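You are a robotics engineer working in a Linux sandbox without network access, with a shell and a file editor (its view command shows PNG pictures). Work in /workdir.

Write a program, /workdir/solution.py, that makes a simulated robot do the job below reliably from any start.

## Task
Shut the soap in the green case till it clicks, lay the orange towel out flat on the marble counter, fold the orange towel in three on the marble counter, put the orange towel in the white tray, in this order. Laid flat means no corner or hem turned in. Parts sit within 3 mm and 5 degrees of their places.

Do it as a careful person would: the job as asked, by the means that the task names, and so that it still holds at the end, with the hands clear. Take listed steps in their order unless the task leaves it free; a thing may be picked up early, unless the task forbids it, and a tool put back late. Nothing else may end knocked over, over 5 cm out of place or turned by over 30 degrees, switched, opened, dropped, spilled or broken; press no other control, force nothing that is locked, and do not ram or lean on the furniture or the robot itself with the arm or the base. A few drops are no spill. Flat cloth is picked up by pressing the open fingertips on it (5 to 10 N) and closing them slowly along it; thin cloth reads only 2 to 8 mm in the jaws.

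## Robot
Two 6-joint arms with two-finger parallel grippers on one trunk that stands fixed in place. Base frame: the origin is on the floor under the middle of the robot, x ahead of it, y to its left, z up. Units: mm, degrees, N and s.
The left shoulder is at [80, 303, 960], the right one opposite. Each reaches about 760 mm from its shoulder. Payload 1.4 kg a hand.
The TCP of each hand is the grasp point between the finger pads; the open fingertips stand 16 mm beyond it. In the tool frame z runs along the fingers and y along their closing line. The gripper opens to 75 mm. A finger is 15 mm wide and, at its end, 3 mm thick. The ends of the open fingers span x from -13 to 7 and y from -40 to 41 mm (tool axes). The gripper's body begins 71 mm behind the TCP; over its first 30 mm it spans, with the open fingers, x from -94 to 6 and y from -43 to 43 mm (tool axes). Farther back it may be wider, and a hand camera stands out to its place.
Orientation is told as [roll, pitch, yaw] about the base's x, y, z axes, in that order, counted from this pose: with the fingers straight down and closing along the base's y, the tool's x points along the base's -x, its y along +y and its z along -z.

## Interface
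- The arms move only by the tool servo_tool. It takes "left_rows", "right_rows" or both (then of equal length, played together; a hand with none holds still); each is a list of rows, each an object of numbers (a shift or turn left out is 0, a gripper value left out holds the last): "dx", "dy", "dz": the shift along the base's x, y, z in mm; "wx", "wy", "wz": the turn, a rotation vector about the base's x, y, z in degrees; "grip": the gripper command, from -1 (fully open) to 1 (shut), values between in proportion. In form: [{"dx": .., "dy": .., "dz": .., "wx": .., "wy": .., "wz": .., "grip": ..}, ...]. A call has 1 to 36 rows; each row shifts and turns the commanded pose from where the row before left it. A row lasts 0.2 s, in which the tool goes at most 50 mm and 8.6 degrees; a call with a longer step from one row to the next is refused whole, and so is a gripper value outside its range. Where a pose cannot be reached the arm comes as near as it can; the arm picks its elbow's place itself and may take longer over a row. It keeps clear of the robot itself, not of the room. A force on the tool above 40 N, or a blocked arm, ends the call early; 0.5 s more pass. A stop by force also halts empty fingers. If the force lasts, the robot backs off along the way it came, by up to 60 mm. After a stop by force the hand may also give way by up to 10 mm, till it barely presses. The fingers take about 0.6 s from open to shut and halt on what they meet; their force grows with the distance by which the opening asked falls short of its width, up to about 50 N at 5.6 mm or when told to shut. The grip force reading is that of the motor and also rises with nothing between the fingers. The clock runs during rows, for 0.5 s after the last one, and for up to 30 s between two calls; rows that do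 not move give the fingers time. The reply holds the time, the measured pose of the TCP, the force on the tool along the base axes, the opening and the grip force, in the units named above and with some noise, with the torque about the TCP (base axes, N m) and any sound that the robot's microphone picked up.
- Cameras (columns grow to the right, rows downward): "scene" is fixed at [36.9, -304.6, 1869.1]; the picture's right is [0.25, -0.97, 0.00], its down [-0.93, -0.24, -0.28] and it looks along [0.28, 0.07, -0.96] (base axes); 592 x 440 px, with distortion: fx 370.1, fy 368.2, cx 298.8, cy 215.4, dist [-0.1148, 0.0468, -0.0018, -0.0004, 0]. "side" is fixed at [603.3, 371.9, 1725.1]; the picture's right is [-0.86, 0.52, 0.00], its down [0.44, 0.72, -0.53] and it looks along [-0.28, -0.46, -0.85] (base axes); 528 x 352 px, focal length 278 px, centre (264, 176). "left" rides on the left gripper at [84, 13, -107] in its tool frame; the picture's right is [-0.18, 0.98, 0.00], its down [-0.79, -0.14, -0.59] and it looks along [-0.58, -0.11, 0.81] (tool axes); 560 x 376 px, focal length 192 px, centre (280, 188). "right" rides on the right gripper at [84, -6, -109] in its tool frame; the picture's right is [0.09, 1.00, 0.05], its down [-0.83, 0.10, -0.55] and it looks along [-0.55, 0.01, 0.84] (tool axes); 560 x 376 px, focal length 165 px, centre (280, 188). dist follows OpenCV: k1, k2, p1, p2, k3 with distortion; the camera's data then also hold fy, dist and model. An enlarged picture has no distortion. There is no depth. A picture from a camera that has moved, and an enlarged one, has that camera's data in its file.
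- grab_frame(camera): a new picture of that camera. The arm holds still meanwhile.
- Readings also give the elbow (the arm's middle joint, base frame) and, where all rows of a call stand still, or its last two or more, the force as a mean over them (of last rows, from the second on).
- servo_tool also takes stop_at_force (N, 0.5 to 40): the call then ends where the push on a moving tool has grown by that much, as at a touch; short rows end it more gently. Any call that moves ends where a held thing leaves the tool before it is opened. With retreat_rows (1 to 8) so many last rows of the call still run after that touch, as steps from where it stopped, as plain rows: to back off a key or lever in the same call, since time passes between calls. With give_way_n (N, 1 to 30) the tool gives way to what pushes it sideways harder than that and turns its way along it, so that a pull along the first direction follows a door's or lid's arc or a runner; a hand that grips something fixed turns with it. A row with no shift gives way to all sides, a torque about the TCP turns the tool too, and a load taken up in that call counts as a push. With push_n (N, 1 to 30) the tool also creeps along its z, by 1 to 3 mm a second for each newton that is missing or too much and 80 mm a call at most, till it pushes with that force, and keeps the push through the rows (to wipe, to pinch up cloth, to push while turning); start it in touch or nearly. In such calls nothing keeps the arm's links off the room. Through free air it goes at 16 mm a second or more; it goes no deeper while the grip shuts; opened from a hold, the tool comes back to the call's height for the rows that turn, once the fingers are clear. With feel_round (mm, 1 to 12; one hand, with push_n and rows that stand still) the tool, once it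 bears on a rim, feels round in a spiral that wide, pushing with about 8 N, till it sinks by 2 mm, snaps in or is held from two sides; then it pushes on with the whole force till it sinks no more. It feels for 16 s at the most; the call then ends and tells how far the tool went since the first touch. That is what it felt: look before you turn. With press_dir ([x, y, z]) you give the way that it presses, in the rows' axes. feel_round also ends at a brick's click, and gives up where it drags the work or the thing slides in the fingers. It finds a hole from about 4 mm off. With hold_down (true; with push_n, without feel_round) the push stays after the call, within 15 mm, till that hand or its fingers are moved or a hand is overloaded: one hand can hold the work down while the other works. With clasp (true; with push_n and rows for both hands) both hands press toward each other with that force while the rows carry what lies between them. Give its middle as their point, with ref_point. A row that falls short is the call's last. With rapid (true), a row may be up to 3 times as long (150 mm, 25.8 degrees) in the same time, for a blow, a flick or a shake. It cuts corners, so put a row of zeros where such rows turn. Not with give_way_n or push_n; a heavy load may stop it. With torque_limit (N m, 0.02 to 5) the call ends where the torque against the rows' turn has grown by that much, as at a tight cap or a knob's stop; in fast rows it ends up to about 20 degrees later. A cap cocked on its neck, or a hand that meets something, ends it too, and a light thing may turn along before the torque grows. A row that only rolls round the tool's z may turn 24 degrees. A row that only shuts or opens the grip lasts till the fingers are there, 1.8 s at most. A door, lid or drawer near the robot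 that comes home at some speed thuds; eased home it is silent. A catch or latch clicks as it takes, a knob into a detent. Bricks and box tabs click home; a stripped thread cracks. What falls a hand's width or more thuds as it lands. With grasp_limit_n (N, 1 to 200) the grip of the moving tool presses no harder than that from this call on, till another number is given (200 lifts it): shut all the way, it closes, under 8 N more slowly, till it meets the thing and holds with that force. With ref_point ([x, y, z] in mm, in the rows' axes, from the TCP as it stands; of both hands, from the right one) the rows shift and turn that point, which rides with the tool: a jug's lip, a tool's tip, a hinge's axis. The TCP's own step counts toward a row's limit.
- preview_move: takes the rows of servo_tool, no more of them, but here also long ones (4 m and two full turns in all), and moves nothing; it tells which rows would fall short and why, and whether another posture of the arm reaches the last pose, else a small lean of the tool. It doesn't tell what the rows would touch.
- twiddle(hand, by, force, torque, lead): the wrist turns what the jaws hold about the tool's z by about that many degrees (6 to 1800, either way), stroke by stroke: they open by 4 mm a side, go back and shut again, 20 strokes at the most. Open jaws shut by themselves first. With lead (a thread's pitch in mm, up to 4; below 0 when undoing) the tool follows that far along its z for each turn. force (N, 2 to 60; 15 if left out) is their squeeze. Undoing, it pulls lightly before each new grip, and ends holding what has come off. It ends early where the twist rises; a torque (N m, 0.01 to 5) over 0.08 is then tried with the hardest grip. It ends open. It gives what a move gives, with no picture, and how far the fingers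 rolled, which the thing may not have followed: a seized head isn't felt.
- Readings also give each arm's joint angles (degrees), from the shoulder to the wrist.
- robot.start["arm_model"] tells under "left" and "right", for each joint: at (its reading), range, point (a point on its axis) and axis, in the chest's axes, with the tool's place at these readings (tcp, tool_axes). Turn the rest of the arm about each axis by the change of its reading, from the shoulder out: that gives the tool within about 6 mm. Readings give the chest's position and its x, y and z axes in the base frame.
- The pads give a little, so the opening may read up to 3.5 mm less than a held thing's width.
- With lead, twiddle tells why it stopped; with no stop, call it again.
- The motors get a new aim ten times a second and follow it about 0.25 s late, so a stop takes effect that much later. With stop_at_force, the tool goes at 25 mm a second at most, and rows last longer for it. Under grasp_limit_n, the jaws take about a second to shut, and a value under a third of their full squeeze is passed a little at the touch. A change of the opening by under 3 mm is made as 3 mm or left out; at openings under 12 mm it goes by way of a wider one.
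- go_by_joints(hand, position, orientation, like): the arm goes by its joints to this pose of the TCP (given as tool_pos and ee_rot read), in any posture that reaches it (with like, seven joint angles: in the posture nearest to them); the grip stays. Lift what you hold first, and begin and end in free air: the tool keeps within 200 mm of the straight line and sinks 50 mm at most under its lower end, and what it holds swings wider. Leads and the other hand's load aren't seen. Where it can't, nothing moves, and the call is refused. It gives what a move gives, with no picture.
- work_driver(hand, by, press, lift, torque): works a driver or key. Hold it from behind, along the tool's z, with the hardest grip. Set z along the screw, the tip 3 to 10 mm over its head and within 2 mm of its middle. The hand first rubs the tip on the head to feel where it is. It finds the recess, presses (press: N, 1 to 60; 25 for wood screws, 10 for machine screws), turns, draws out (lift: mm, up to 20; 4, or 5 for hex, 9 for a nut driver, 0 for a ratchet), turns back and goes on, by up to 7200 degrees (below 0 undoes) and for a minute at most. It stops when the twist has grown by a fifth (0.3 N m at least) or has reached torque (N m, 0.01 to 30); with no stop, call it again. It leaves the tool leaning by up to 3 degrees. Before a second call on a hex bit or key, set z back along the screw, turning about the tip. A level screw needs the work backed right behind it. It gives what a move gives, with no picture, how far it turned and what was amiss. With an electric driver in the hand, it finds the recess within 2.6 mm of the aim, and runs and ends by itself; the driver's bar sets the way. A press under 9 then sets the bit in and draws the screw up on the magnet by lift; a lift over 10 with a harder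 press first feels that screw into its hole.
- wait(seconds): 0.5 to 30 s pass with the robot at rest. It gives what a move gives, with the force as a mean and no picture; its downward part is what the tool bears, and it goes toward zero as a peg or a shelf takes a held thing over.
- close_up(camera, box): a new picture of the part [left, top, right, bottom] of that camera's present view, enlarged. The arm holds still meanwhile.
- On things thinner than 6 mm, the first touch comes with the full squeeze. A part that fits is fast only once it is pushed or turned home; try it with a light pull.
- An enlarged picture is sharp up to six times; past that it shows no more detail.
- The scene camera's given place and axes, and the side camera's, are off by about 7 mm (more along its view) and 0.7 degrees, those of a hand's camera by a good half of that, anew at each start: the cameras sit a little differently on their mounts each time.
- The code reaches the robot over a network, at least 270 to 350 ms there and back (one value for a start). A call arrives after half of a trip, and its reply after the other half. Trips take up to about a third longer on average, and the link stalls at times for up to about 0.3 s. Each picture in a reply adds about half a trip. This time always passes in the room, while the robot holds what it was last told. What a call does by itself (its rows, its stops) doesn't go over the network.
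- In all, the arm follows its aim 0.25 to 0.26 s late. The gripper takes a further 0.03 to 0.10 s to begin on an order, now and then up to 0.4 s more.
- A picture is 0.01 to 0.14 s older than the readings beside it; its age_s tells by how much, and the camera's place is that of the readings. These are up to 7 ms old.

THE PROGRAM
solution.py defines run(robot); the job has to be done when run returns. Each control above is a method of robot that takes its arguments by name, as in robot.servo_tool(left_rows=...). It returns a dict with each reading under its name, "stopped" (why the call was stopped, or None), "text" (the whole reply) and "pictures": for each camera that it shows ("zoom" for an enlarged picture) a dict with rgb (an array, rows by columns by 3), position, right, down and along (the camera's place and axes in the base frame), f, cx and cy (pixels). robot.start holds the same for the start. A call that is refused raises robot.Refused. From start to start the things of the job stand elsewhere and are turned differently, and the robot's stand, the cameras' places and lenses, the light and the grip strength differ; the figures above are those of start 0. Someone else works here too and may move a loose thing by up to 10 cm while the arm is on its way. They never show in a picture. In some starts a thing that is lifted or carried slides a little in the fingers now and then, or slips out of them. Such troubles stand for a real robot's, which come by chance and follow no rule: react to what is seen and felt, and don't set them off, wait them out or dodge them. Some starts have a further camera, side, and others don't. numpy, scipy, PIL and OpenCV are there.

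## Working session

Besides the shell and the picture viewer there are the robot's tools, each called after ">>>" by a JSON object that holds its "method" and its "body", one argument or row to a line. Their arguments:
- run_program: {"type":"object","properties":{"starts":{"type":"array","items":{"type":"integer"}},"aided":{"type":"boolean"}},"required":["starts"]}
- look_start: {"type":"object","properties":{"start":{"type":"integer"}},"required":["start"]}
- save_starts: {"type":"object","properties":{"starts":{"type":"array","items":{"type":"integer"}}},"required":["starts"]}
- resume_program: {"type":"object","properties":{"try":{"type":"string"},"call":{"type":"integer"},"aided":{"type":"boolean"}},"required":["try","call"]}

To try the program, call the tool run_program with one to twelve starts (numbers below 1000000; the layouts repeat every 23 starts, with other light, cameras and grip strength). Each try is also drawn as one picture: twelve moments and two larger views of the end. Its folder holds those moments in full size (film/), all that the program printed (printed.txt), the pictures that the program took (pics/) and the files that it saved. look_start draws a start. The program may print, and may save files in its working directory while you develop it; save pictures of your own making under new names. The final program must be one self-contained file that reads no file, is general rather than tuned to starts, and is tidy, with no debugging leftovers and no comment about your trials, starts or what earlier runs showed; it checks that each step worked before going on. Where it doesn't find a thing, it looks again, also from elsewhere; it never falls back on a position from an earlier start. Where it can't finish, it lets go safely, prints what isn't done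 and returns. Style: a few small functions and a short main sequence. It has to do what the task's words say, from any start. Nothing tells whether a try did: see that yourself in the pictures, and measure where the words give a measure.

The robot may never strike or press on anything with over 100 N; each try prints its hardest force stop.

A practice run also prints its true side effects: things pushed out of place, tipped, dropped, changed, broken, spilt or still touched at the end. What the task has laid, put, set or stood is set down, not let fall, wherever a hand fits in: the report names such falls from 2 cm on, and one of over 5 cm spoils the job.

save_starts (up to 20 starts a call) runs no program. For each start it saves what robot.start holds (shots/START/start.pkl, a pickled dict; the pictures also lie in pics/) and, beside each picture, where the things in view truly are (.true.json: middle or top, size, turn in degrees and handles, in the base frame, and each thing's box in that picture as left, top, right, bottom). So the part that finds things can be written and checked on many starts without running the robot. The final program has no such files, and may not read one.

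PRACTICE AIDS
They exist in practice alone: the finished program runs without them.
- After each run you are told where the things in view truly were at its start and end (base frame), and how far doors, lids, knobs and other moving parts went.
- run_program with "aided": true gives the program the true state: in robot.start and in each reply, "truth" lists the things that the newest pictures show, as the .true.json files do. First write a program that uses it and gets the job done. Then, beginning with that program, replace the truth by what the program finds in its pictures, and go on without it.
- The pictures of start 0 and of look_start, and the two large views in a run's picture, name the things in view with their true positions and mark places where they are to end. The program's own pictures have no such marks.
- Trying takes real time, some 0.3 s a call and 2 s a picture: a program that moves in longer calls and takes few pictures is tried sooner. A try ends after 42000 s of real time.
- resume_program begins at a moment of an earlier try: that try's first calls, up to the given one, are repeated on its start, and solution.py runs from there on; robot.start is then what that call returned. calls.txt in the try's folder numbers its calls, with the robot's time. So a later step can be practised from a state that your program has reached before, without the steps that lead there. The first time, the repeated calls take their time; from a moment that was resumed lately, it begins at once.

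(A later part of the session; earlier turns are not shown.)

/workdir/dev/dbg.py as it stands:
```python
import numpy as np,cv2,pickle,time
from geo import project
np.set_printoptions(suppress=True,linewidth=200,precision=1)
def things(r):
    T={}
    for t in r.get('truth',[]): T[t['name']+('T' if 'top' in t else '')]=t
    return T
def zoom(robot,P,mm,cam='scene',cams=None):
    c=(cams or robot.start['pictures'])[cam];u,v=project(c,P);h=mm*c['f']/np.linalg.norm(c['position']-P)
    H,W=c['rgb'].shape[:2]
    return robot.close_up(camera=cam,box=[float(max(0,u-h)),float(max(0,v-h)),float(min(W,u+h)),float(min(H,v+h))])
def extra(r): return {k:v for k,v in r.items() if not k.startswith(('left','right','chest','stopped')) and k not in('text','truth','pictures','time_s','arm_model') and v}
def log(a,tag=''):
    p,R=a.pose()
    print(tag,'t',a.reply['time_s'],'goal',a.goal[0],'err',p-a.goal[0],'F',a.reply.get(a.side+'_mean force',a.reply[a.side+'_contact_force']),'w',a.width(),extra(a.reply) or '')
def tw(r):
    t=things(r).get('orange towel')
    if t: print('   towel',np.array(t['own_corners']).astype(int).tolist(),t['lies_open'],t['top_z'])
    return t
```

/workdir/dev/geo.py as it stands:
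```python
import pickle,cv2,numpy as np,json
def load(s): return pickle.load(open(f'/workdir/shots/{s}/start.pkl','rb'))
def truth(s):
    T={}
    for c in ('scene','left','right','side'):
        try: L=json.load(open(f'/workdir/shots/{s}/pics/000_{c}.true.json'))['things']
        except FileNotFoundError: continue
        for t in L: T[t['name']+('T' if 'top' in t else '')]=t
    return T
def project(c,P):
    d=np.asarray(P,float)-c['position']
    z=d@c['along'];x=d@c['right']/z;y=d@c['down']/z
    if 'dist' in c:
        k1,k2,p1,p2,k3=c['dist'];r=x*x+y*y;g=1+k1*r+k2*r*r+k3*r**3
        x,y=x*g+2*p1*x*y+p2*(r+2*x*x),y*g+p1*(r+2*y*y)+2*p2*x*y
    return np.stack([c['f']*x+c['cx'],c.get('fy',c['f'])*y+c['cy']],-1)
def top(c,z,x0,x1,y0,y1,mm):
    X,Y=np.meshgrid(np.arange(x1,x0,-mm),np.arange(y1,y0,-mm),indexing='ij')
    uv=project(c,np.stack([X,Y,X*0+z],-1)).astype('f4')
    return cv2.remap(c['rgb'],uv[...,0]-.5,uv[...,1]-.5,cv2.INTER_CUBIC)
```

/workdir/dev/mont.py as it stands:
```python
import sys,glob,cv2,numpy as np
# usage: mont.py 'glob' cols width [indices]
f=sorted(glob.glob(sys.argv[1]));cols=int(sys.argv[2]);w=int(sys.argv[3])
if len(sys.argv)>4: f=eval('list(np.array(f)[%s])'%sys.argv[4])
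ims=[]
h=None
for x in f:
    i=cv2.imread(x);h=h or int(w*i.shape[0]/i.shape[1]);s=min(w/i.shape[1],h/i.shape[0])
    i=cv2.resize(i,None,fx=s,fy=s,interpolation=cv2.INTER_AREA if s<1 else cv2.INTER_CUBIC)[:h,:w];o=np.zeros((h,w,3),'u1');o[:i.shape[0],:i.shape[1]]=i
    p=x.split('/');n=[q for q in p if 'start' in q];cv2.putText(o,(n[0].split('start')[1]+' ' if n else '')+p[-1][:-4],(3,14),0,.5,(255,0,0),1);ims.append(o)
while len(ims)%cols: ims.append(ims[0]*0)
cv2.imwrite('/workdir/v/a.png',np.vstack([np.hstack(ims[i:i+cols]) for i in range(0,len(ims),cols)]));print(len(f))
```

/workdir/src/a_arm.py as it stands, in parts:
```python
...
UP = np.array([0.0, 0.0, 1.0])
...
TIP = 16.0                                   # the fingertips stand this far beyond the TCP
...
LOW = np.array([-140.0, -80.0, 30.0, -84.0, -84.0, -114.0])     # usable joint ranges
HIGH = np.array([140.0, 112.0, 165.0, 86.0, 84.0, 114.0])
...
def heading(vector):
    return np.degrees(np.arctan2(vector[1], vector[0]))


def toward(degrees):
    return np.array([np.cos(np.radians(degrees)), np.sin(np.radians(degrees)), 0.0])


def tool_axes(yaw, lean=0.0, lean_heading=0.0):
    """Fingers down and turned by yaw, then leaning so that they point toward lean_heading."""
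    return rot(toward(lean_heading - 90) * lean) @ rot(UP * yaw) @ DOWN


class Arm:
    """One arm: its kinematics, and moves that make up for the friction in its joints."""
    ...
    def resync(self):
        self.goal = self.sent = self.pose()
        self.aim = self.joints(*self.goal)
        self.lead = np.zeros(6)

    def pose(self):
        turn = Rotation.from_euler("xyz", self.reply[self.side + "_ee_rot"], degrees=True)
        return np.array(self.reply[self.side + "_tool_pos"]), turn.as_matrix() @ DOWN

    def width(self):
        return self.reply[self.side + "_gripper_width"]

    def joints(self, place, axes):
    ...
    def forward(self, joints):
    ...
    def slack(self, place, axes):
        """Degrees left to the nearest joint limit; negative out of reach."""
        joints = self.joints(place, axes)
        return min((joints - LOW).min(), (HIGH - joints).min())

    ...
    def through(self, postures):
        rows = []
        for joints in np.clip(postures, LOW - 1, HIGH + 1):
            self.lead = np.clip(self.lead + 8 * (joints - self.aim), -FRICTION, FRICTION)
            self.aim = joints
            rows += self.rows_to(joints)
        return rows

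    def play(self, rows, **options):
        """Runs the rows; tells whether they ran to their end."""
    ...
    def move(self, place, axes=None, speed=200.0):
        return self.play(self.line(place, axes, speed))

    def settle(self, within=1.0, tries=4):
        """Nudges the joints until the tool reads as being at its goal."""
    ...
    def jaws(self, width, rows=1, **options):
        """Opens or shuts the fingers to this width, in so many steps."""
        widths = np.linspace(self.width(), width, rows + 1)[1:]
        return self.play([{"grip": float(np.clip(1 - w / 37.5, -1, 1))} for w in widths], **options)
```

View /workdir/v/a.png

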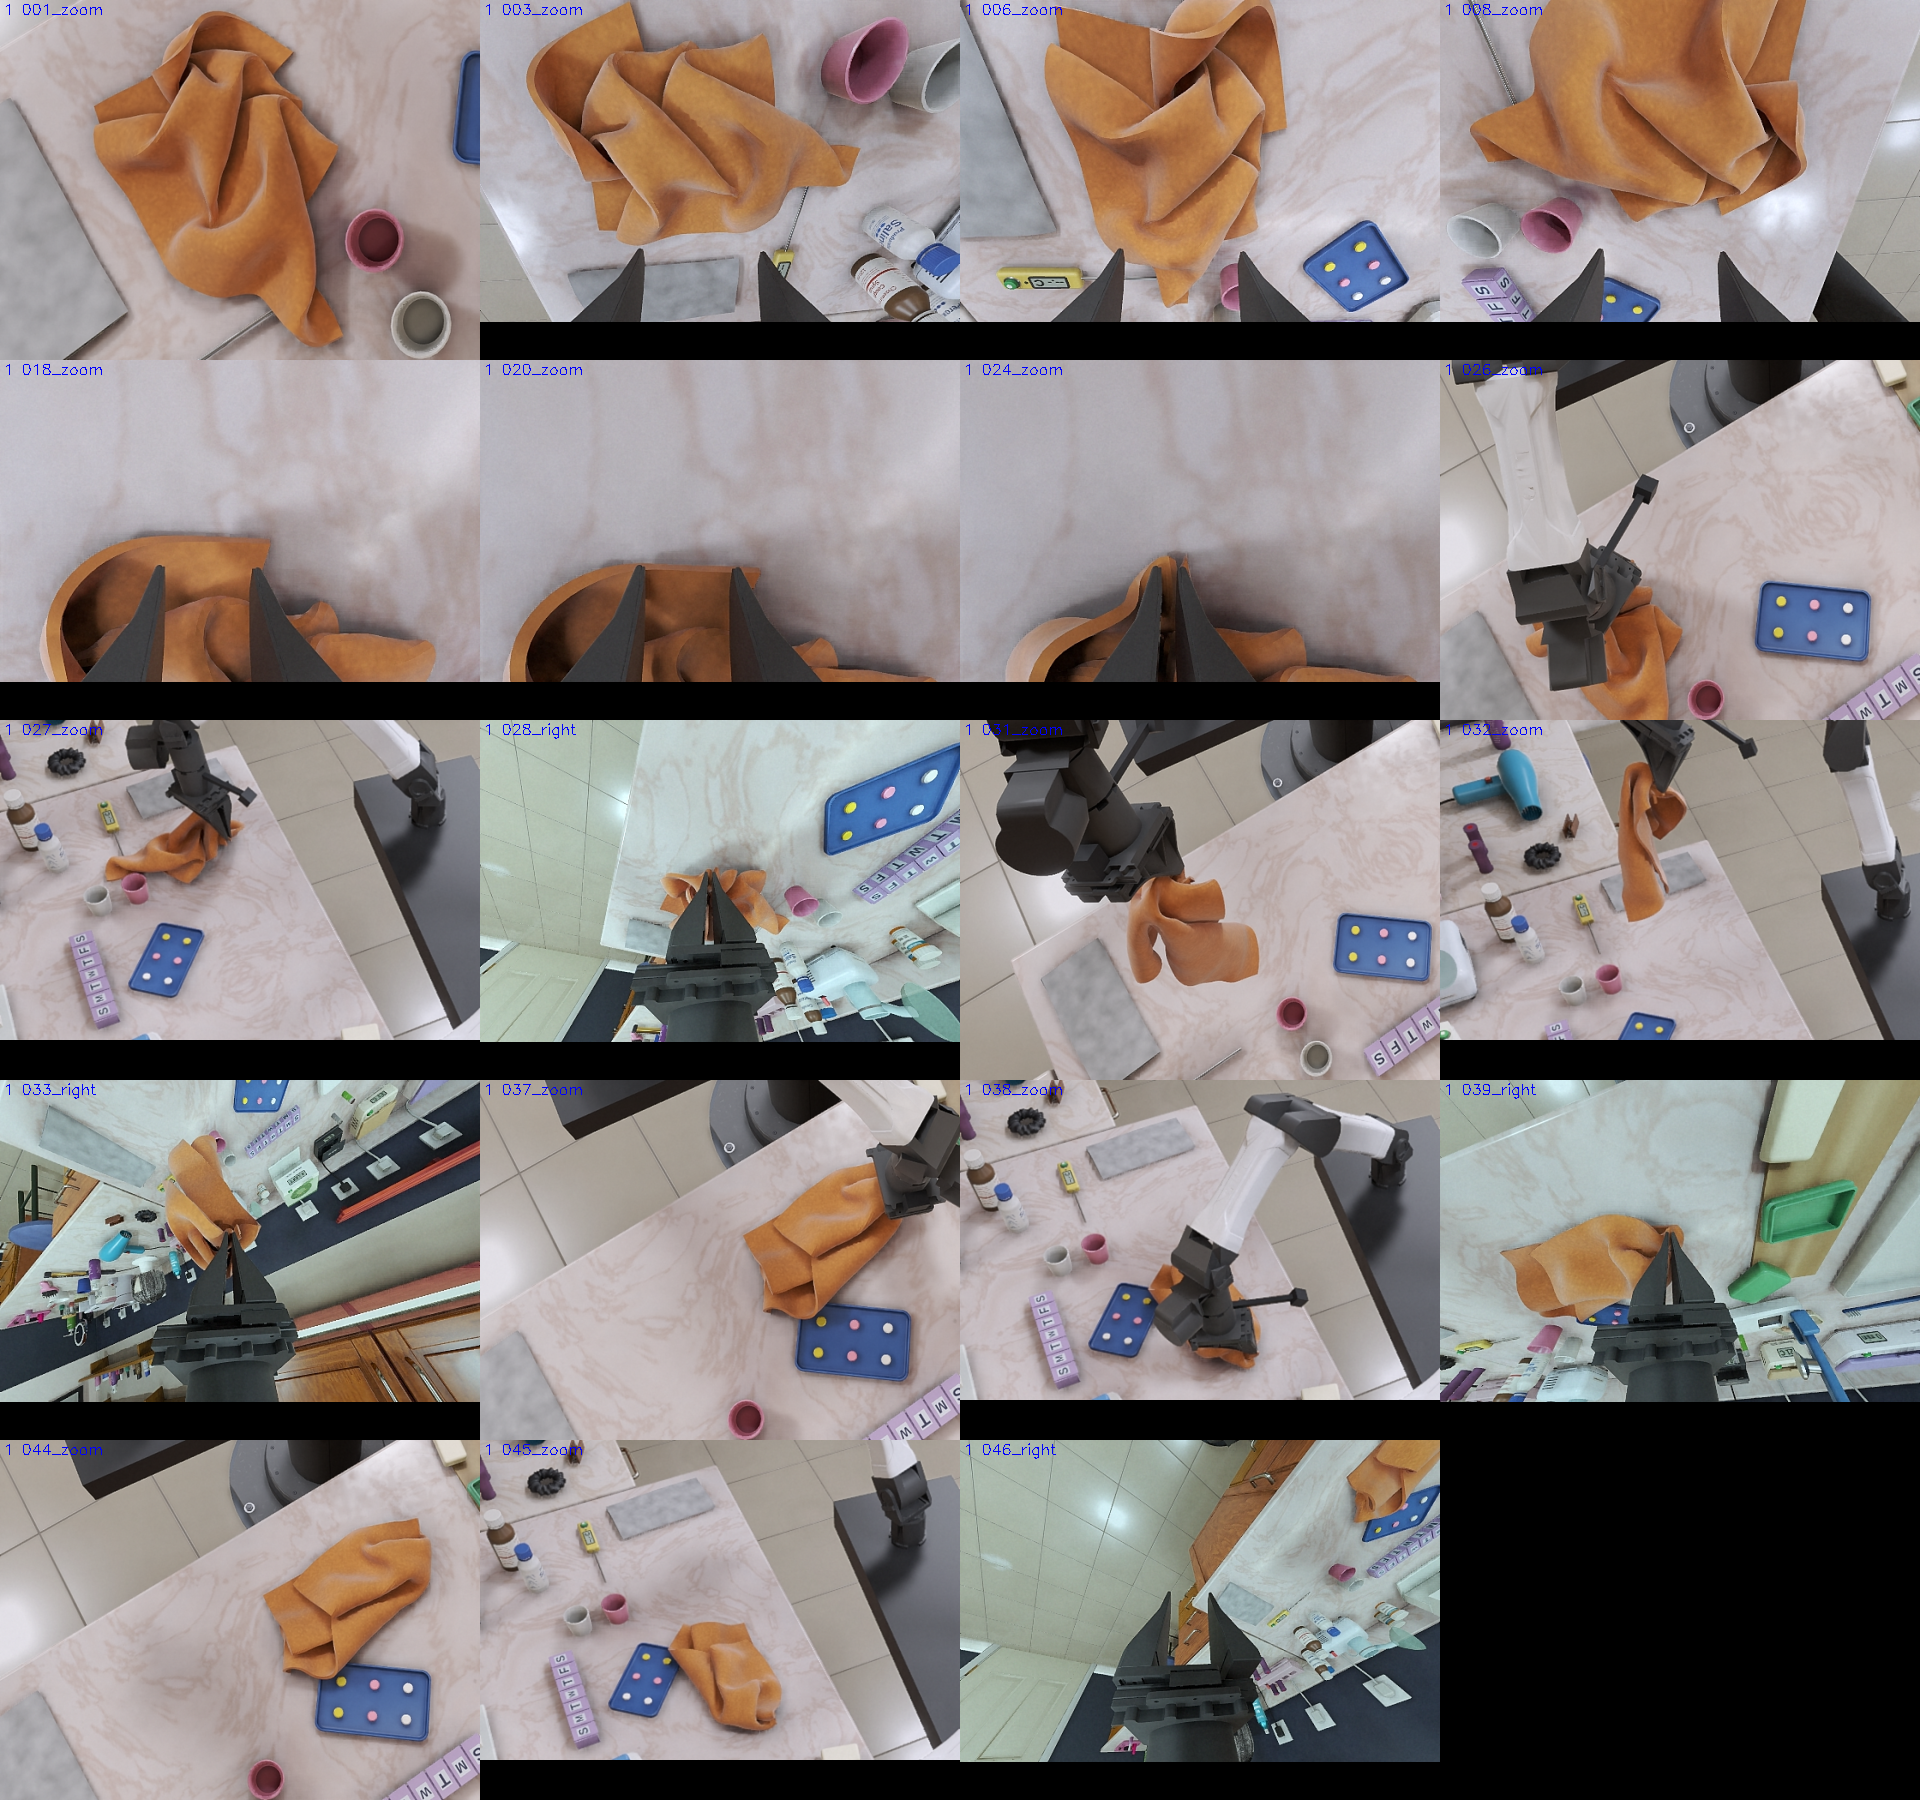

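```bash
cd /workdir && cat > solution.py <<'E'
import sys; sys.path[:0]=['/workdir/dev','/workdir/src']
from a_arm import *
from dbg import *
def run(robot):
    T=things(robot.start);a=Arm(robot,'right');z=T['marble counterT']['top'][2]
    C=np.array(T['orange towel']['own_corners']);mid=np.array(T['orange towel']['centre'])
    spot=np.array([410,-230,z])
    def snap(tag,P=None):
        log(a,tag);tw(zoom(robot,spot+[0,-30,60] if P is None else P,240));zoom(robot,spot+[0,-30,60] if P is None else P,250,'side');robot.grab_frame(camera='right')
    p=C[0]+toward(228)*26;p[2]=z+TIP
    R=tool_axes(100)
    a.move(p+UP*100,R);a.jaws(30);a.move(p+UP*25);a.settle()
    a.move(p-UP*6,speed=40);robot.close_up(camera='right',box=[190,100,370,220]);log(a)
    a.jaws(0,grasp_limit_n=40);log(a,'shut');robot.close_up(camera='right',box=[190,100,370,220])
    a.move(p+UP*80,speed=80);log(a)
    if a.width()<.3: return
    a.move(p+UP*250+[40,0,0],tool_axes(60,20,0),speed=100)
    a.move(p+UP*420+[60,0,0],tool_axes(20,45,0),speed=100);snap('high',p+UP*200)
    a.move(np.array([400,-480,z+400]),speed=100)
    a.move(np.array([380,-30,z+40]),tool_axes(90),speed=100);log(a)
    a.jaws(40);a.move(a.goal[0]+UP*150);a.move(np.array([200,-620,1000]),tool_axes(-60));snap('end')
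E
```

```text
(no output)
```

>>> {"method": "run_program", "body": {
  "starts": [1],
  "aided": true
}}

```text
start 1: the program ran to its end; ended at 44 s after 24 calls; force stops 0; side effects: none; picture: runs/011_start1/film.png
truly, at the start (base frame, mm): green soap case middle [397.0, 104.0, 773.0], turned 7.0 degrees; small soap cake middle [306.0, 69.0, 775.0], turned 83.0 degrees; soap case lid middle [517.0, 72.0, 772.0], turned -123.0 degrees; orange towel middle [493.0, -447.0, 776.0], its own corners [[440.0, -370.0, 761.0], [573.0, -432.0, 761.0], [657.0, -418.0, 764.0], [407.0, -536.0, 764.0]], 33% lying open; marble counter top [404.0, 146.0, 758.0], turned -84.0 degrees; white tray top [416.0, 310.0, 762.0], turned 5.0 degrees; white tray middle [416.0, 310.0, 770.0], turned 5.0 degrees; tablet middle [540.0, -227.0, 764.0], turned -32.0 degrees; tablet middle [564.0, -189.0, 764.0], turned -32.0 degrees; blue face flannel middle [534.0, 552.0, 763.0], its own corners [[514.0, 460.0, 761.0], [515.0, 462.0, 766.0], [483.0, 626.0, 766.0], [480.0, 626.0, 761.0]], 56% lying open; tablet counting tray middle [581.0, -199.0, 763.0], turned -122.0 degrees; tablet middle [574.0, -248.0, 764.0], turned -32.0 degrees; tablet middle [588.0, -151.0, 764.0], turned -32.0 degrees; tablet middle [598.0, -210.0, 764.0], turned -32.0 degrees; soap board middle [406.0, 117.0, 761.0], turned 1.0 degrees; comb middle [588.0, 367.0, 760.0], turned -86.0 degrees
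truly, at the end (base frame, mm): green soap case middle [397.0, 104.0, 773.0], turned 7.0 degrees; small soap cake middle [306.0, 69.0, 775.0], turned 83.0 degrees; soap case lid middle [517.0, 72.0, 772.0], turned -123.0 degrees; orange towel middle [416.0, -263.0, 771.0], its own corners [[401.0, -30.0, 772.0], [477.0, -368.0, 774.0], [529.0, -451.0, 782.0], [429.0, -184.0, 760.0]], 39% lying open; marble counter top [404.0, 146.0, 758.0], turned -84.0 degrees; white tray top [416.0, 310.0, 762.0], turned 5.0 degrees; white tray middle [416.0, 310.0, 770.0], turned 5.0 degrees; grey face flannel middle [478.0, -635.0, 763.0], its own corners [[585.0, -663.0, 761.0], [584.0, -662.0, 766.0], [389.0, -692.0, 766.0], [389.0, -696.0, 761.0]], 55% lying open; blue face flannel middle [534.0, 552.0, 763.0], its own corners [[514.0, 460.0, 761.0], [515.0, 462.0, 766.0], [483.0, 626.0, 766.0], [480.0, 626.0, 761.0]], 56% lying open; comb middle [588.0, 367.0, 760.0], turned -86.0 degrees; soap board middle [406.0, 117.0, 761.0], turned 1.0 degrees; top tablet drawer middle [349.0, 357.0, 576.0], slid to 64.0 (shut 0.0, open 380.0); toothbrush middle [666.0, 387.0, 766.0], turned -80.0 degrees; crusher lever middle [619.0, 136.0, 902.0], turned to 80.0 degrees (shut 0.0, open 80.0)
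truly, parts that move: top tablet drawer slides from 0 (shut) to 380 (open) mm: 64 at the start, 64 to 64 on the way, 64 at the end; crusher lever turns from 0 (shut) to 80 (open) degrees: 80 at the start, 80 to 80 on the way, 80 at the end; top hearing drawer slides from 0 (shut) to 380 (open) mm: 0 at the start, 0 to 0 on the way, 0 at the end
 t 12.0 goal [ 422.6 -389.3  768. ] err [ 1.3 -1.3 10.9] F [-3.8, 1.8, 9.7] w 29.3 
shut t 14.6 goal [ 422.6 -389.3  768. ] err [ 6.7 -2.5 10.7] F [-1.05, 1.15, 9.67] w 2.9 
 t 17.3 goal [ 422.6 -389.3  854. ] err [ 1.2 -2.1  0.7] F [-3.0, 1.3, -2.1] w 2.6 
high t 22.6 goal [ 482.6 -389.3 1194. ] err [ 3.1  0.3 -6.9] F [-8.3, 1.5, -11.4] w 2.4 
   towel [[500, -384, 1160], [540, -378, 781], [590, -459, 761], [571, -378, 957]] 0.13 1171.0
 t 33.3 goal [380. -30. 798.] err [1.9 0.5 0.8] F [-7.5, -10.1, 1.5] w 2.4 
end t 41.8 goal [ 200. -620. 1000.] err [ 0.6 -1.2 -2.2] F [-4.0, 11.2, -6.5] w 40.5 
   towel [[401, -30, 772], [477, -368, 774], [529, -451, 782], [429, -184, 760]] 0.39 790.0
```

```bash
cd /workdir && python3 dev/mont.py 'runs/011*/pics/*.png' 4 420 '4:'
```

```text
8
```

View /workdir/v/a.png

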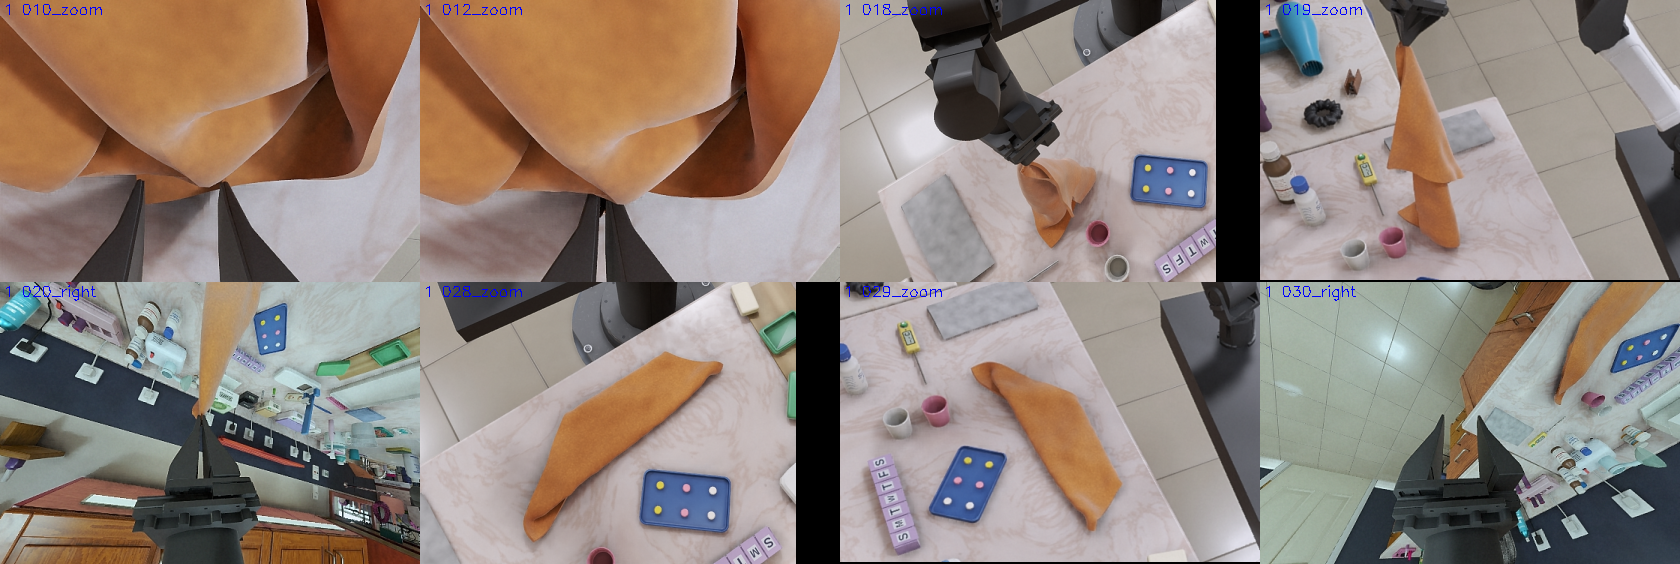

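```bash
cd /workdir
cat >> dev/dbg.py <<'E'
import os
def startno(): return int(os.getcwd().split('start')[-1].split('_')[0])
class CF:
    def __init__(s,T):
        s.o=np.array(T['marble counterT']['top']);s.yaw=T['marble counterT']['yaw']+90;a=np.radians(s.yaw);s.R=np.array([[np.cos(a),-np.sin(a),0],[np.sin(a),np.cos(a),0],[0,0,1]])
    def __call__(s,x,y,z=0): return s.o+s.R@[x,y,z]
    def inv(s,p): return (np.array(p)-s.o)@s.R
E
cat >> src/a_arm.py <<'E'

    def swing_to(self, joints):
        """Moves by the joints, for long ways through free air."""
        count = int(np.max(np.abs(joints - self.aim) / [6, 6, 6, 7, 7, 7.5])) + 1
        self.goal = self.forward(joints)
        return self.through(np.linspace(self.aim, joints, count + 1)[1:])

    def park_rows(self):
        return self.swing_to(np.array([75.0 * np.sign(self.base[1]), 0.0, 95.0, 80.0, 0.0, 0.0]))


def together(arms, row_lists, **options):
    """Runs rows on both arms at once; tells whether they ran to their end."""
    count = max(map(len, row_lists))
    for first in range(0, count, 36):
        rows = {arm.side + "_rows": (rows + [{}] * count)[first:min(first + 36, count)]
                for arm, rows in zip(arms, row_lists)}
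        reply = arms[0].robot.servo_tool(**rows, **options)
        for arm in arms:
            arm.reply = reply
        if reply["stopped"]:
            print("stopped:", reply["stopped"])
            for arm in arms:
                arm.resync()
            return False
    return True
E
cat > solution.py <<'E'
import sys; sys.path[:0]=['/workdir/dev','/workdir/src']
from a_arm import *
from dbg import *
def run(robot):
    t0=time.time()
    T=things(robot.start);a=Arm(robot,'right');b=Arm(robot,'left');F=CF(T);z=F.o[2];n=startno()
    together([a,b],[a.park_rows(),b.park_rows()])
    def snap():
        return tw(zoom(robot,F(0,-400),290))
    t=snap()
    C=np.array(t['own_corners']);mid=np.array(t['centre']);turn=heading(C[0]-mid)-124.5
    p=C[3]+toward(70+turn)*24;p[2]=z+TIP
    a.move(p+UP*120,tool_axes(-115+turn));a.jaws(24);a.move(p+UP*25);a.settle(2,2);robot.close_up(camera='right',box=[190,100,370,220])
    a.move(p-UP*6,speed=40);a.jaws(0,grasp_limit_n=40);log(a,'shut')
    a.move(p+UP*30,speed=80)
    if n==1:
        a.move(F(-230,-600,70),tool_axes(-100),speed=100);a.move(F(-200,-400,60),tool_axes(-80),speed=100)
    if n==2:
        a.move(F(-130,-600,300),tool_axes(-90,25,0),speed=100);a.move(F(-120,-300,100),tool_axes(-60),speed=100)
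    if n==8:
        a.move(F(-300,-640,30),tool_axes(-110),speed=100);a.move(F(-250,-400,30),tool_axes(-70),speed=100)
    if n==12:
        a.move(F(-140,-560,150),tool_axes(-100),speed=100);a.move(F(-140,-350,100),tool_axes(-80),speed=100)
    a.move(F(-110,-140,26),tool_axes(-60),speed=100);log(a)
    a.jaws(40);a.move(a.goal[0]+UP*120);a.play(a.park_rows());snap();print(t0,time.time())
E
```

```text
(no output)
```

>>> {"method": "run_program", "body": {
  "starts": [1,2,8,12],
  "aided": true
}}

```text
start 1: the program ran to its end; ended at 37 s after 18 calls; force stops 0; side effects: none; picture: runs/012_start1/film.png
truly, at the start (base frame, mm): green soap case middle [397.0, 104.0, 773.0], turned 7.0 degrees; small soap cake middle [306.0, 69.0, 775.0], turned 83.0 degrees; soap case lid middle [517.0, 72.0, 772.0], turned -123.0 degrees; orange towel middle [493.0, -447.0, 776.0], its own corners [[440.0, -370.0, 761.0], [573.0, -432.0, 761.0], [657.0, -418.0, 764.0], [407.0, -536.0, 764.0]], 33% lying open; marble counter top [404.0, 146.0, 758.0], turned -84.0 degrees; white tray top [416.0, 310.0, 762.0], turned 5.0 degrees; white tray middle [416.0, 310.0, 770.0], turned 5.0 degrees; tablet middle [540.0, -227.0, 764.0], turned -32.0 degrees; tablet middle [564.0, -189.0, 764.0], turned -32.0 degrees; blue face flannel middle [534.0, 552.0, 763.0], its own corners [[514.0, 460.0, 761.0], [515.0, 462.0, 766.0], [483.0, 626.0, 766.0], [480.0, 626.0, 761.0]], 56% lying open; tablet counting tray middle [581.0, -199.0, 763.0], turned -122.0 degrees; tablet middle [574.0, -248.0, 764.0], turned -32.0 degrees; tablet middle [588.0, -151.0, 764.0], turned -32.0 degrees; tablet middle [598.0, -210.0, 764.0], turned -32.0 degrees; soap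 board middle [406.0, 117.0, 761.0], turned 1.0 degrees; comb middle [588.0, 367.0, 760.0], turned -86.0 degrees
truly, at the end (base frame, mm): green soap case middle [397.0, 104.0, 773.0], turned 7.0 degrees; small soap cake middle [306.0, 69.0, 775.0], turned 83.0 degrees; soap case lid middle [517.0, 72.0, 772.0], turned -123.0 degrees; orange towel middle [492.0, -446.0, 776.0], its own corners [[440.0, -370.0, 761.0], [573.0, -432.0, 761.0], [657.0, -418.0, 764.0], [401.0, -533.0, 764.0]], 33% lying open; marble counter top [404.0, 146.0, 758.0], turned -84.0 degrees; white tray top [416.0, 310.0, 762.0], turned 5.0 degrees; white tray middle [416.0, 310.0, 770.0], turned 5.0 degrees; grey face flannel middle [478.0, -635.0, 763.0], its own corners [[585.0, -663.0, 761.0], [584.0, -662.0, 766.0], [389.0, -692.0, 766.0], [389.0, -696.0, 761.0]], 55% lying open
truly, parts that move: main top cupboard door turns from 0 (shut) to 100 (open) degrees: 0 at the start, 0 to 0 on the way, 0 at the end; top hearing drawer slides from 0 (shut) to 380 (open) mm: 0 at the start, 0 to 0 on the way, 0 at the end; crusher lever turns from 0 (shut) to 80 (open) degrees: 80 at the start, 80 to 80 on the way, 80 at the end
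   towel [[440, -370, 761], [573, -432, 761], [657, -418, 764], [407, -536, 764]] 0.33 812.0
shut t 17.0 goal [ 415.2 -513.4  768. ] err [ 0.5 -0.8  9.2] F [-2.2, 1.72, 6.23] w 0.0 
stopped: stopped in row 3 (right hand): the held thing left the tool; the commanded pose is now the measured one
 t 28.5 goal [309.2  -4.7 784. ] err [-1.4 -2.6  0.8] F [-6.0, -7.6, 2.5] w 0.0 
   towel [[440, -370, 761], [573, -432, 761], [657, -418, 764], [401, -533, 764]] 0.33 811.0
1799024988.9534523 1799025028.238883

start 2: the program ran to its end; ended at 38 s after 18 calls; force stops 0; side effects: none; picture: runs/012_start2/film.png
truly, at the start (base frame, mm): green soap case middle [408.0, 227.0, 780.0], turned -20.0 degrees; small soap cake middle [329.0, 234.0, 781.0], turned -12.0 degrees; soap case lid middle [497.0, 213.0, 780.0], turned -7.0 degrees; orange towel middle [452.0, -304.0, 783.0], its own corners [[411.0, -213.0, 767.0], [531.0, -300.0, 767.0], [613.0, -312.0, 772.0], [331.0, -389.0, 767.0]], 36% lying open; marble counter top [416.0, 264.0, 765.0], turned -87.0 degrees; white tray top [418.0, 451.0, 768.0], turned 3.0 degrees; white tray middle [418.0, 451.0, 777.0], turned 3.0 degrees; tablet middle [571.0, -156.0, 771.0], turned 10.0 degrees; soap board middle [426.0, 216.0, 767.0], turned -11.0 degrees; tablet counting tray middle [583.0, -108.0, 769.0], turned -80.0 degrees; tablet middle [603.0, -105.0, 771.0], turned 10.0 degrees; tablet middle [610.0, -149.0, 771.0], turned 10.0 degrees; blue face flannel middle [567.0, 662.0, 770.0], its own corners [[542.0, 572.0, 767.0], [543.0, 573.0, 773.0], [520.0, 739.0, 773.0], [516.0, 739.0, 767.0]], 56% lying open; medicine cup middle [594.0, -257.0, 785.0], turned 3.0 degrees; top tablet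 drawer middle [393.0, 478.0, 582.0], slid to 42.6 (shut 0.0, open 380.0); comb middle [623.0, 479.0, 767.0], turned -89.0 degrees
truly, at the end (base frame, mm): green soap case middle [408.0, 227.0, 780.0], turned -20.0 degrees; small soap cake middle [329.0, 234.0, 781.0], turned -12.0 degrees; soap case lid middle [497.0, 213.0, 780.0], turned -7.0 degrees; orange towel middle [323.0, -61.0, 770.0], its own corners [[252.0, 17.0, 661.0], [370.0, -212.0, 767.0], [282.0, -241.0, 767.0], [265.0, 144.0, 780.0]], 43% lying open; marble counter top [416.0, 264.0, 765.0], turned -87.0 degrees; white tray top [418.0, 451.0, 768.0], turned 3.0 degrees; white tray middle [418.0, 451.0, 777.0], turned 3.0 degrees; grey face flannel middle [452.0, -520.0, 770.0], its own corners [[557.0, -553.0, 767.0], [556.0, -552.0, 773.0], [360.0, -573.0, 773.0], [360.0, -577.0, 767.0]], 55% lying open
truly, parts that move: top tablet drawer slides from 0 (shut) to 380 (open) mm: 42.6 at the start, 42.6 to 42.6 on the way, 42.6 at the end; main top cupboard door turns from 0 (shut) to 100 (open) degrees: 0 at the start, 0 to 0 on the way, 0 at the end; top hearing drawer slides from 0 (shut) to 380 (open) mm: 0 at the start, 0 to 0 on the way, 0 at the end; sunday lid turns from 0 (shut) to 115 (open) degrees: -0 at the start, -0 to -0 on the way, -0 at the end; crusher lever turns from 0 (shut) to 80 (open) degrees: 80 at the start, 80 to 80 on the way, 80 at the end
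   towel [[411, -213, 767], [531, -300, 767], [613, -312, 772], [331, -389, 767]] 0.36 821.0
shut t 16.8 goal [ 343.1 -368.3  775. ] err [ 6.9 -2.4  6.6] F [-1.88, 0.27, 9.42] w 2.6 
 t 28.9 goal [313.5 118.4 791. ] err [2.5 2.3 6.5] F [-5.1, -10.3, 1.2] w 2.6 
   towel [[252, 17, 661], [370, -212, 767], [282, -241, 767], [265, 144, 780]] 0.43 810.0
1799024989.0934405 1799025056.0153403

start 8: the program ran to its end; ended at 42 s after 18 calls; force stops 0; side effects: none; picture: runs/012_start8/film.png
truly, at the start (base frame, mm): green soap case middle [470.0, 203.0, 783.0], turned 16.0 degrees; small soap cake middle [368.0, 134.0, 785.0], turned -70.0 degrees; soap case lid middle [556.0, 167.0, 784.0], turned 14.0 degrees; orange towel middle [509.0, -360.0, 787.0], its own corners [[462.0, -275.0, 771.0], [588.0, -353.0, 770.0], [668.0, -367.0, 775.0], [392.0, -440.0, 772.0]], 33% lying open; marble counter top [472.0, 219.0, 768.0], turned -83.0 degrees; white tray top [465.0, 385.0, 772.0], turned 8.0 degrees; white tray middle [465.0, 385.0, 780.0], turned 8.0 degrees; soap board middle [467.0, 200.0, 771.0], turned 12.0 degrees; tablet counting tray middle [659.0, -135.0, 773.0], turned -60.0 degrees; tablet middle [664.0, -184.0, 775.0], turned 30.0 degrees; blue face flannel middle [599.0, 626.0, 773.0], its own corners [[579.0, 534.0, 771.0], [580.0, 536.0, 777.0], [547.0, 700.0, 777.0], [544.0, 699.0, 771.0]], 56% lying open; tablet middle [676.0, -125.0, 775.0], turned 30.0 degrees
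truly, at the end (base frame, mm): green soap case middle [470.0, 203.0, 783.0], turned 16.0 degrees; small soap cake middle [368.0, 134.0, 785.0], turned -70.0 degrees; soap case lid middle [556.0, 167.0, 784.0], turned 14.0 degrees; orange towel middle [509.0, -360.0, 787.0], its own corners [[462.0, -275.0, 771.0], [588.0, -353.0, 770.0], [668.0, -367.0, 775.0], [390.0, -441.0, 773.0]], 34% lying open; marble counter top [472.0, 219.0, 768.0], turned -83.0 degrees; white tray top [465.0, 385.0, 772.0], turned 8.0 degrees
truly, parts that move: water thermometer power button slides from 0 (shut) to 3 (open) mm: -0 at the start, -0 to -0 on the way, -0 at the end; main top cupboard door turns from 0 (shut) to 100 (open) degrees: 0 at the start, 0 to 0 on the way, 0 at the end; top hearing drawer slides from 0 (shut) to 380 (open) mm: 0 at the start, 0 to 0 on the way, 0 at the end; crusher lever turns from 0 (shut) to 80 (open) degrees: 80 at the start, 80 to 80 on the way, 80 at the end; sunday lid turns from 0 (shut) to 115 (open) degrees: -0 at the start, -0 to -0 on the way, -0 at the end
   towel [[462, -275, 771], [588, -353, 770], [668, -367, 775], [392, -440, 772]] 0.33 823.0
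shut t 21.4 goal [ 402.4 -418.3  778. ] err [ 2.2 -2.2  5.7] F [-0.86, 0.79, 5.45] w 0.0 
 t 33.0 goal [379.9  66.6 794. ] err [ 2.2 -0.   1.5] F [-8.9, -8.8, 1.7] w 0.0 
   towel [[462, -275, 771], [588, -353, 770], [668, -367, 775], [390, -441, 773]] 0.34 823.0
1799024987.0326557 1799025030.8074586

start 12: the program ran to its end; ended at 41 s after 18 calls; force stops 0; side effects: none; picture: runs/012_start12/film.png
truly, at the start (base frame, mm): green soap case middle [498.0, 165.0, 771.0], turned 22.0 degrees; small soap cake middle [404.0, 101.0, 773.0], turned 138.0 degrees; soap case lid middle [584.0, 182.0, 772.0], turned -10.0 degrees; orange towel middle [536.0, -387.0, 775.0], its own corners [[513.0, -293.0, 759.0], [616.0, -400.0, 759.0], [688.0, -434.0, 764.0], [409.0, -447.0, 760.0]], 33% lying open; marble counter top [498.0, 184.0, 756.0], turned -84.0 degrees; white tray top [499.0, 364.0, 760.0], turned 7.0 degrees; white tray middle [499.0, 364.0, 769.0], turned 7.0 degrees; soap board middle [507.0, 176.0, 759.0], turned 11.0 degrees; tablet counting tray middle [681.0, -170.0, 761.0], turned -84.0 degrees
truly, at the end (base frame, mm): green soap case middle [498.0, 165.0, 771.0], turned 22.0 degrees; small soap cake middle [404.0, 101.0, 773.0], turned 138.0 degrees; soap case lid middle [584.0, 182.0, 772.0], turned -10.0 degrees; orange towel middle [536.0, -389.0, 774.0], its own corners [[513.0, -293.0, 759.0], [616.0, -400.0, 759.0], [688.0, -434.0, 764.0], [407.0, -459.0, 761.0]], 34% lying open; marble counter top [498.0, 184.0, 756.0], turned -84.0 degrees; white tray top [499.0, 364.0, 760.0], turned 7.0 degrees
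truly, parts that move: water thermometer power button slides from 0 (shut) to 3 (open) mm: -0 at the start, -0 to -0 on the way, -0 at the end; main top cupboard door turns from 0 (shut) to 100 (open) degrees: 0 at the start, 0 to 0 on the way, 0 at the end; saturday lid turns from 0 (shut) to 115 (open) degrees: -0 at the start, -0 to -0 on the way, -0 at the end; friday lid turns from 0 (shut) to 115 (open) degrees: -0 at the start, -0 to -0 on the way, -0 at the end; top hearing drawer slides from 0 (shut) to 380 (open) mm: 0 at the start, 0 to 0 on the way, 0 at the end; tuesday lid turns from 0 (shut) to 115 (open) degrees: -0 at the start, -0 to -0 on the way, -0 at the end; wednesday lid turns from 0 (shut) to 115 (open) degrees: -0 at the start, -0 to -0 on the way, -0 at the end; monday lid turns from 0 (shut) to 115 (open) degrees: -0 at the start, -0 to -0 on the way, -0 at the end
   towel [[513, -293, 759], [616, -400, 759], [688, -434, 764], [409, -447, 760]] 0.33 812.0
shut t 21.2 goal [ 424.7 -428.8  766. ] err [ 3.4 -1.6  7.3] F [-1.49, 0.8, 6.6] w 0.0 
stopped: stopped in row 3 (right hand): the held thing left the tool; the commanded pose is now the measured one
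 t 31.3 goal [403.2  33.3 782. ] err [1.1 1.2 1.7] F [-3.9, -4.0, 1.4] w 0.0 
   towel [[513, -293, 759], [616, -400, 759], [688, -434, 764], [407, -459, 761]] 0.34 812.0
1799024980.7137437 1799025024.2429278
```

```bash
cd /workdir && python3 dev/mont.py 'runs/012*/pics/*zoom.png' 4 420 '[1,4,7,10,2,5,8,11]'
```

```text
8
```

View /workdir/v/a.png

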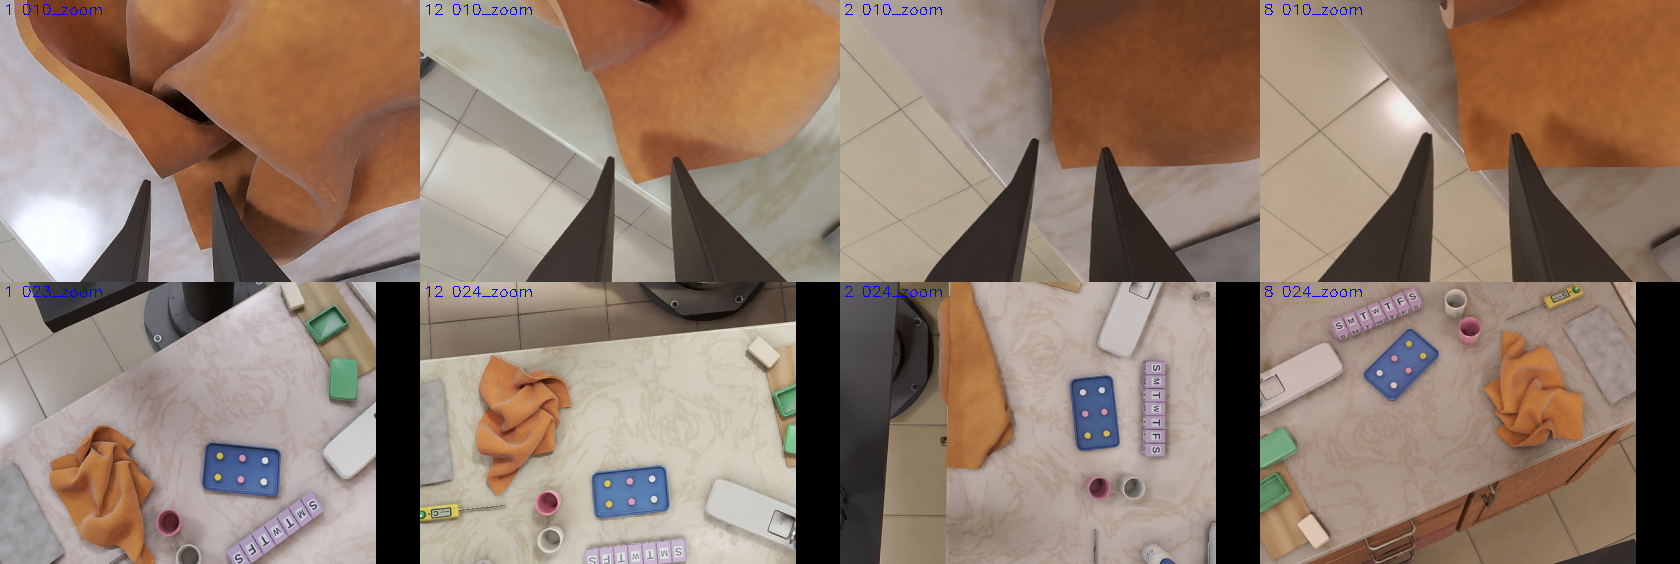

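```bash
cd /workdir && cat > src/b_see.py <<'E'
from a_arm import *


# ---------------------------------------------------------------- pictures

def project(camera, points):
    """Pixel coordinates of points in the base frame."""
    local = (np.asarray(points, float) - camera["position"]) @ camera_axes(camera)
    x, y = (local[..., i] / np.maximum(local[..., 2], 1.0) for i in (0, 1))
    if "dist" in camera:
        k1, k2, p1, p2, k3 = camera["dist"]
        r = np.minimum(x * x + y * y, 2.0)
        gain = 1 + k1 * r + k2 * r**2 + k3 * r**3
        x, y = x * gain + 2 * p1 * x * y + p2 * (r + 2 * x * x), y * gain + p1 * (r + 2 * y * y) + 2 * p2 * x * y
    return np.stack([camera["f"] * x + camera["cx"], camera.get("fy", camera["f"]) * y + camera["cy"]], -1) - 0.5


def camera_axes(camera):
    return np.column_stack([camera["right"], camera["down"], camera["along"]])


def sample(image, pixels):
    pixels = np.asarray(pixels, np.float32)
    return cv2.remap(image, pixels[..., 0], pixels[..., 1], cv2.INTER_LINEAR, borderMode=cv2.BORDER_REPLICATE)


def in_picture(camera, pixels, margin=0):
    return np.all((pixels >= margin) & (pixels <= np.array(camera["rgb"].shape[1::-1]) - 1 - margin), -1)


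class TopView:
    """Pictures laid onto a level plane round a point; columns run along x, rows along y."""

    def __init__(self, middle, half, step):
        self.origin, self.step = np.asarray(middle, float) - np.r_[np.broadcast_to(half, 2), 0], step
        columns, rows = (2 * np.broadcast_to(half, 2) / step).astype(int)
        self.points = self.place(np.stack(np.meshgrid(np.arange(columns), np.arange(rows)), -1))
        self.rgb = np.zeros((rows, columns, 3), np.float32)
        self.seen = np.zeros((rows, columns), bool)

    def add(self, camera):
        pixels = project(camera, self.points)
        new = in_picture(camera, pixels, 1) & ~self.seen
        self.rgb[new] = sample(camera["rgb"], pixels)[new]
        self.seen |= new
        return self

    def place(self, pixels):
        pixels = np.asarray(pixels, float)
        return self.origin + self.step * np.concatenate([pixels, 0 * pixels[..., :1]], -1)

    def pixel(self, points):
        return (np.asarray(points)[..., :2] - self.origin[:2]) / self.step


def survey(robot, middle, half, step=1.0):
    """A sharp top view, pieced together from close-ups of the scene camera."""
    view, scene = TopView(middle, half, step), robot.start["pictures"]["scene"]
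    size = np.array(scene["rgb"].shape[1::-1], float)
    tile = 0.9 * size * min(1.0, step * scene["f"] / np.linalg.norm(scene["position"] - middle))
    pixels = project(scene, view.points[::8, ::8]).reshape(-1, 2)
    pixels = pixels[in_picture(scene, pixels)]
    if len(pixels) == 0:
        return view
    low, high = np.maximum(pixels.min(0) - 4, 0), np.minimum(pixels.max(0) + 4, size)
    tile = (high - low) / np.ceil((high - low) / tile - 0.15).clip(1)
    for cell in np.unique((pixels - low) // tile, axis=0):
        box = np.r_[low + cell * tile, low + (cell + 1) * tile]
        view.add(robot.close_up(camera="scene", box=box.tolist())["pictures"]["zoom"])
    return view
E
cat > solution.py <<'E'
import sys; sys.path[:0]=['/workdir/dev','/workdir/src']
from b_see import *
from dbg import *
def run(robot):
    T=things(robot.start);A=[Arm(robot,'right'),Arm(robot,'left')];F=CF(T);z=F.o[2]
    together(A,[a.park_rows() for a in A])
    r=robot.grab_frame(camera='scene');T=things(r);D=dict(T=T,scene=r['pictures']['scene'],shots=[],tips=[])
    D['map']=survey(robot,F(0,-200),(260,560))
    def shot(a,tag):
        r=robot.close_up(camera=a.side,box=[120,20,440,235]);D['shots'].append((a.side,tag,a.pose(),r['pictures']['zoom'],things(r)))
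    def tips(a):
        D['tips'].append((a.side,a.width(),a.pose(),robot.close_up(camera=a.side,box=[200,125,360,232])['pictures']['zoom']))
    rng=np.random.default_rng(1)
    for a in A:
        a.play(a.swing_to(np.clip(a.joints(F(-90,-200,170),tool_axes(0,15)),LOW,HIGH)))
        k=0
        while k<9:
            p=F(rng.uniform(-100,40),rng.uniform(-400,-120),rng.uniform(60,90));az=heading(p-a.base);yaw=az+rng.uniform(-100,100)
            R=tool_axes(yaw,rng.uniform(0,25),yaw)
            if a.slack(p,R)<0: continue
            k+=1;a.move(p,R);shot(a,'free')
        for w in(0,30,75): a.jaws(w);tips(a)
        if a.side=='left':
            for nm in('small soap cake','green soap case','soap case lid'):
                for h in(75,40):
                    t=things(robot.grab_frame(camera='scene')).get(nm,T[nm]);p=np.array(t['centre'])+UP*h
                    o=[tool_axes(t['yaw']+s,l,t['yaw']+s) for l in(0,10,20,30) for s in(90,-90)]
                    R=next((R for R in o if a.slack(p,R)>0),None)
                    if R is not None: a.move(p,R);shot(a,nm)
        a.move(F(-120,-100,150));a.play(a.park_rows())
    pickle.dump(D,open('data.pkl','wb'))
E
```

```text
(no output)
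```

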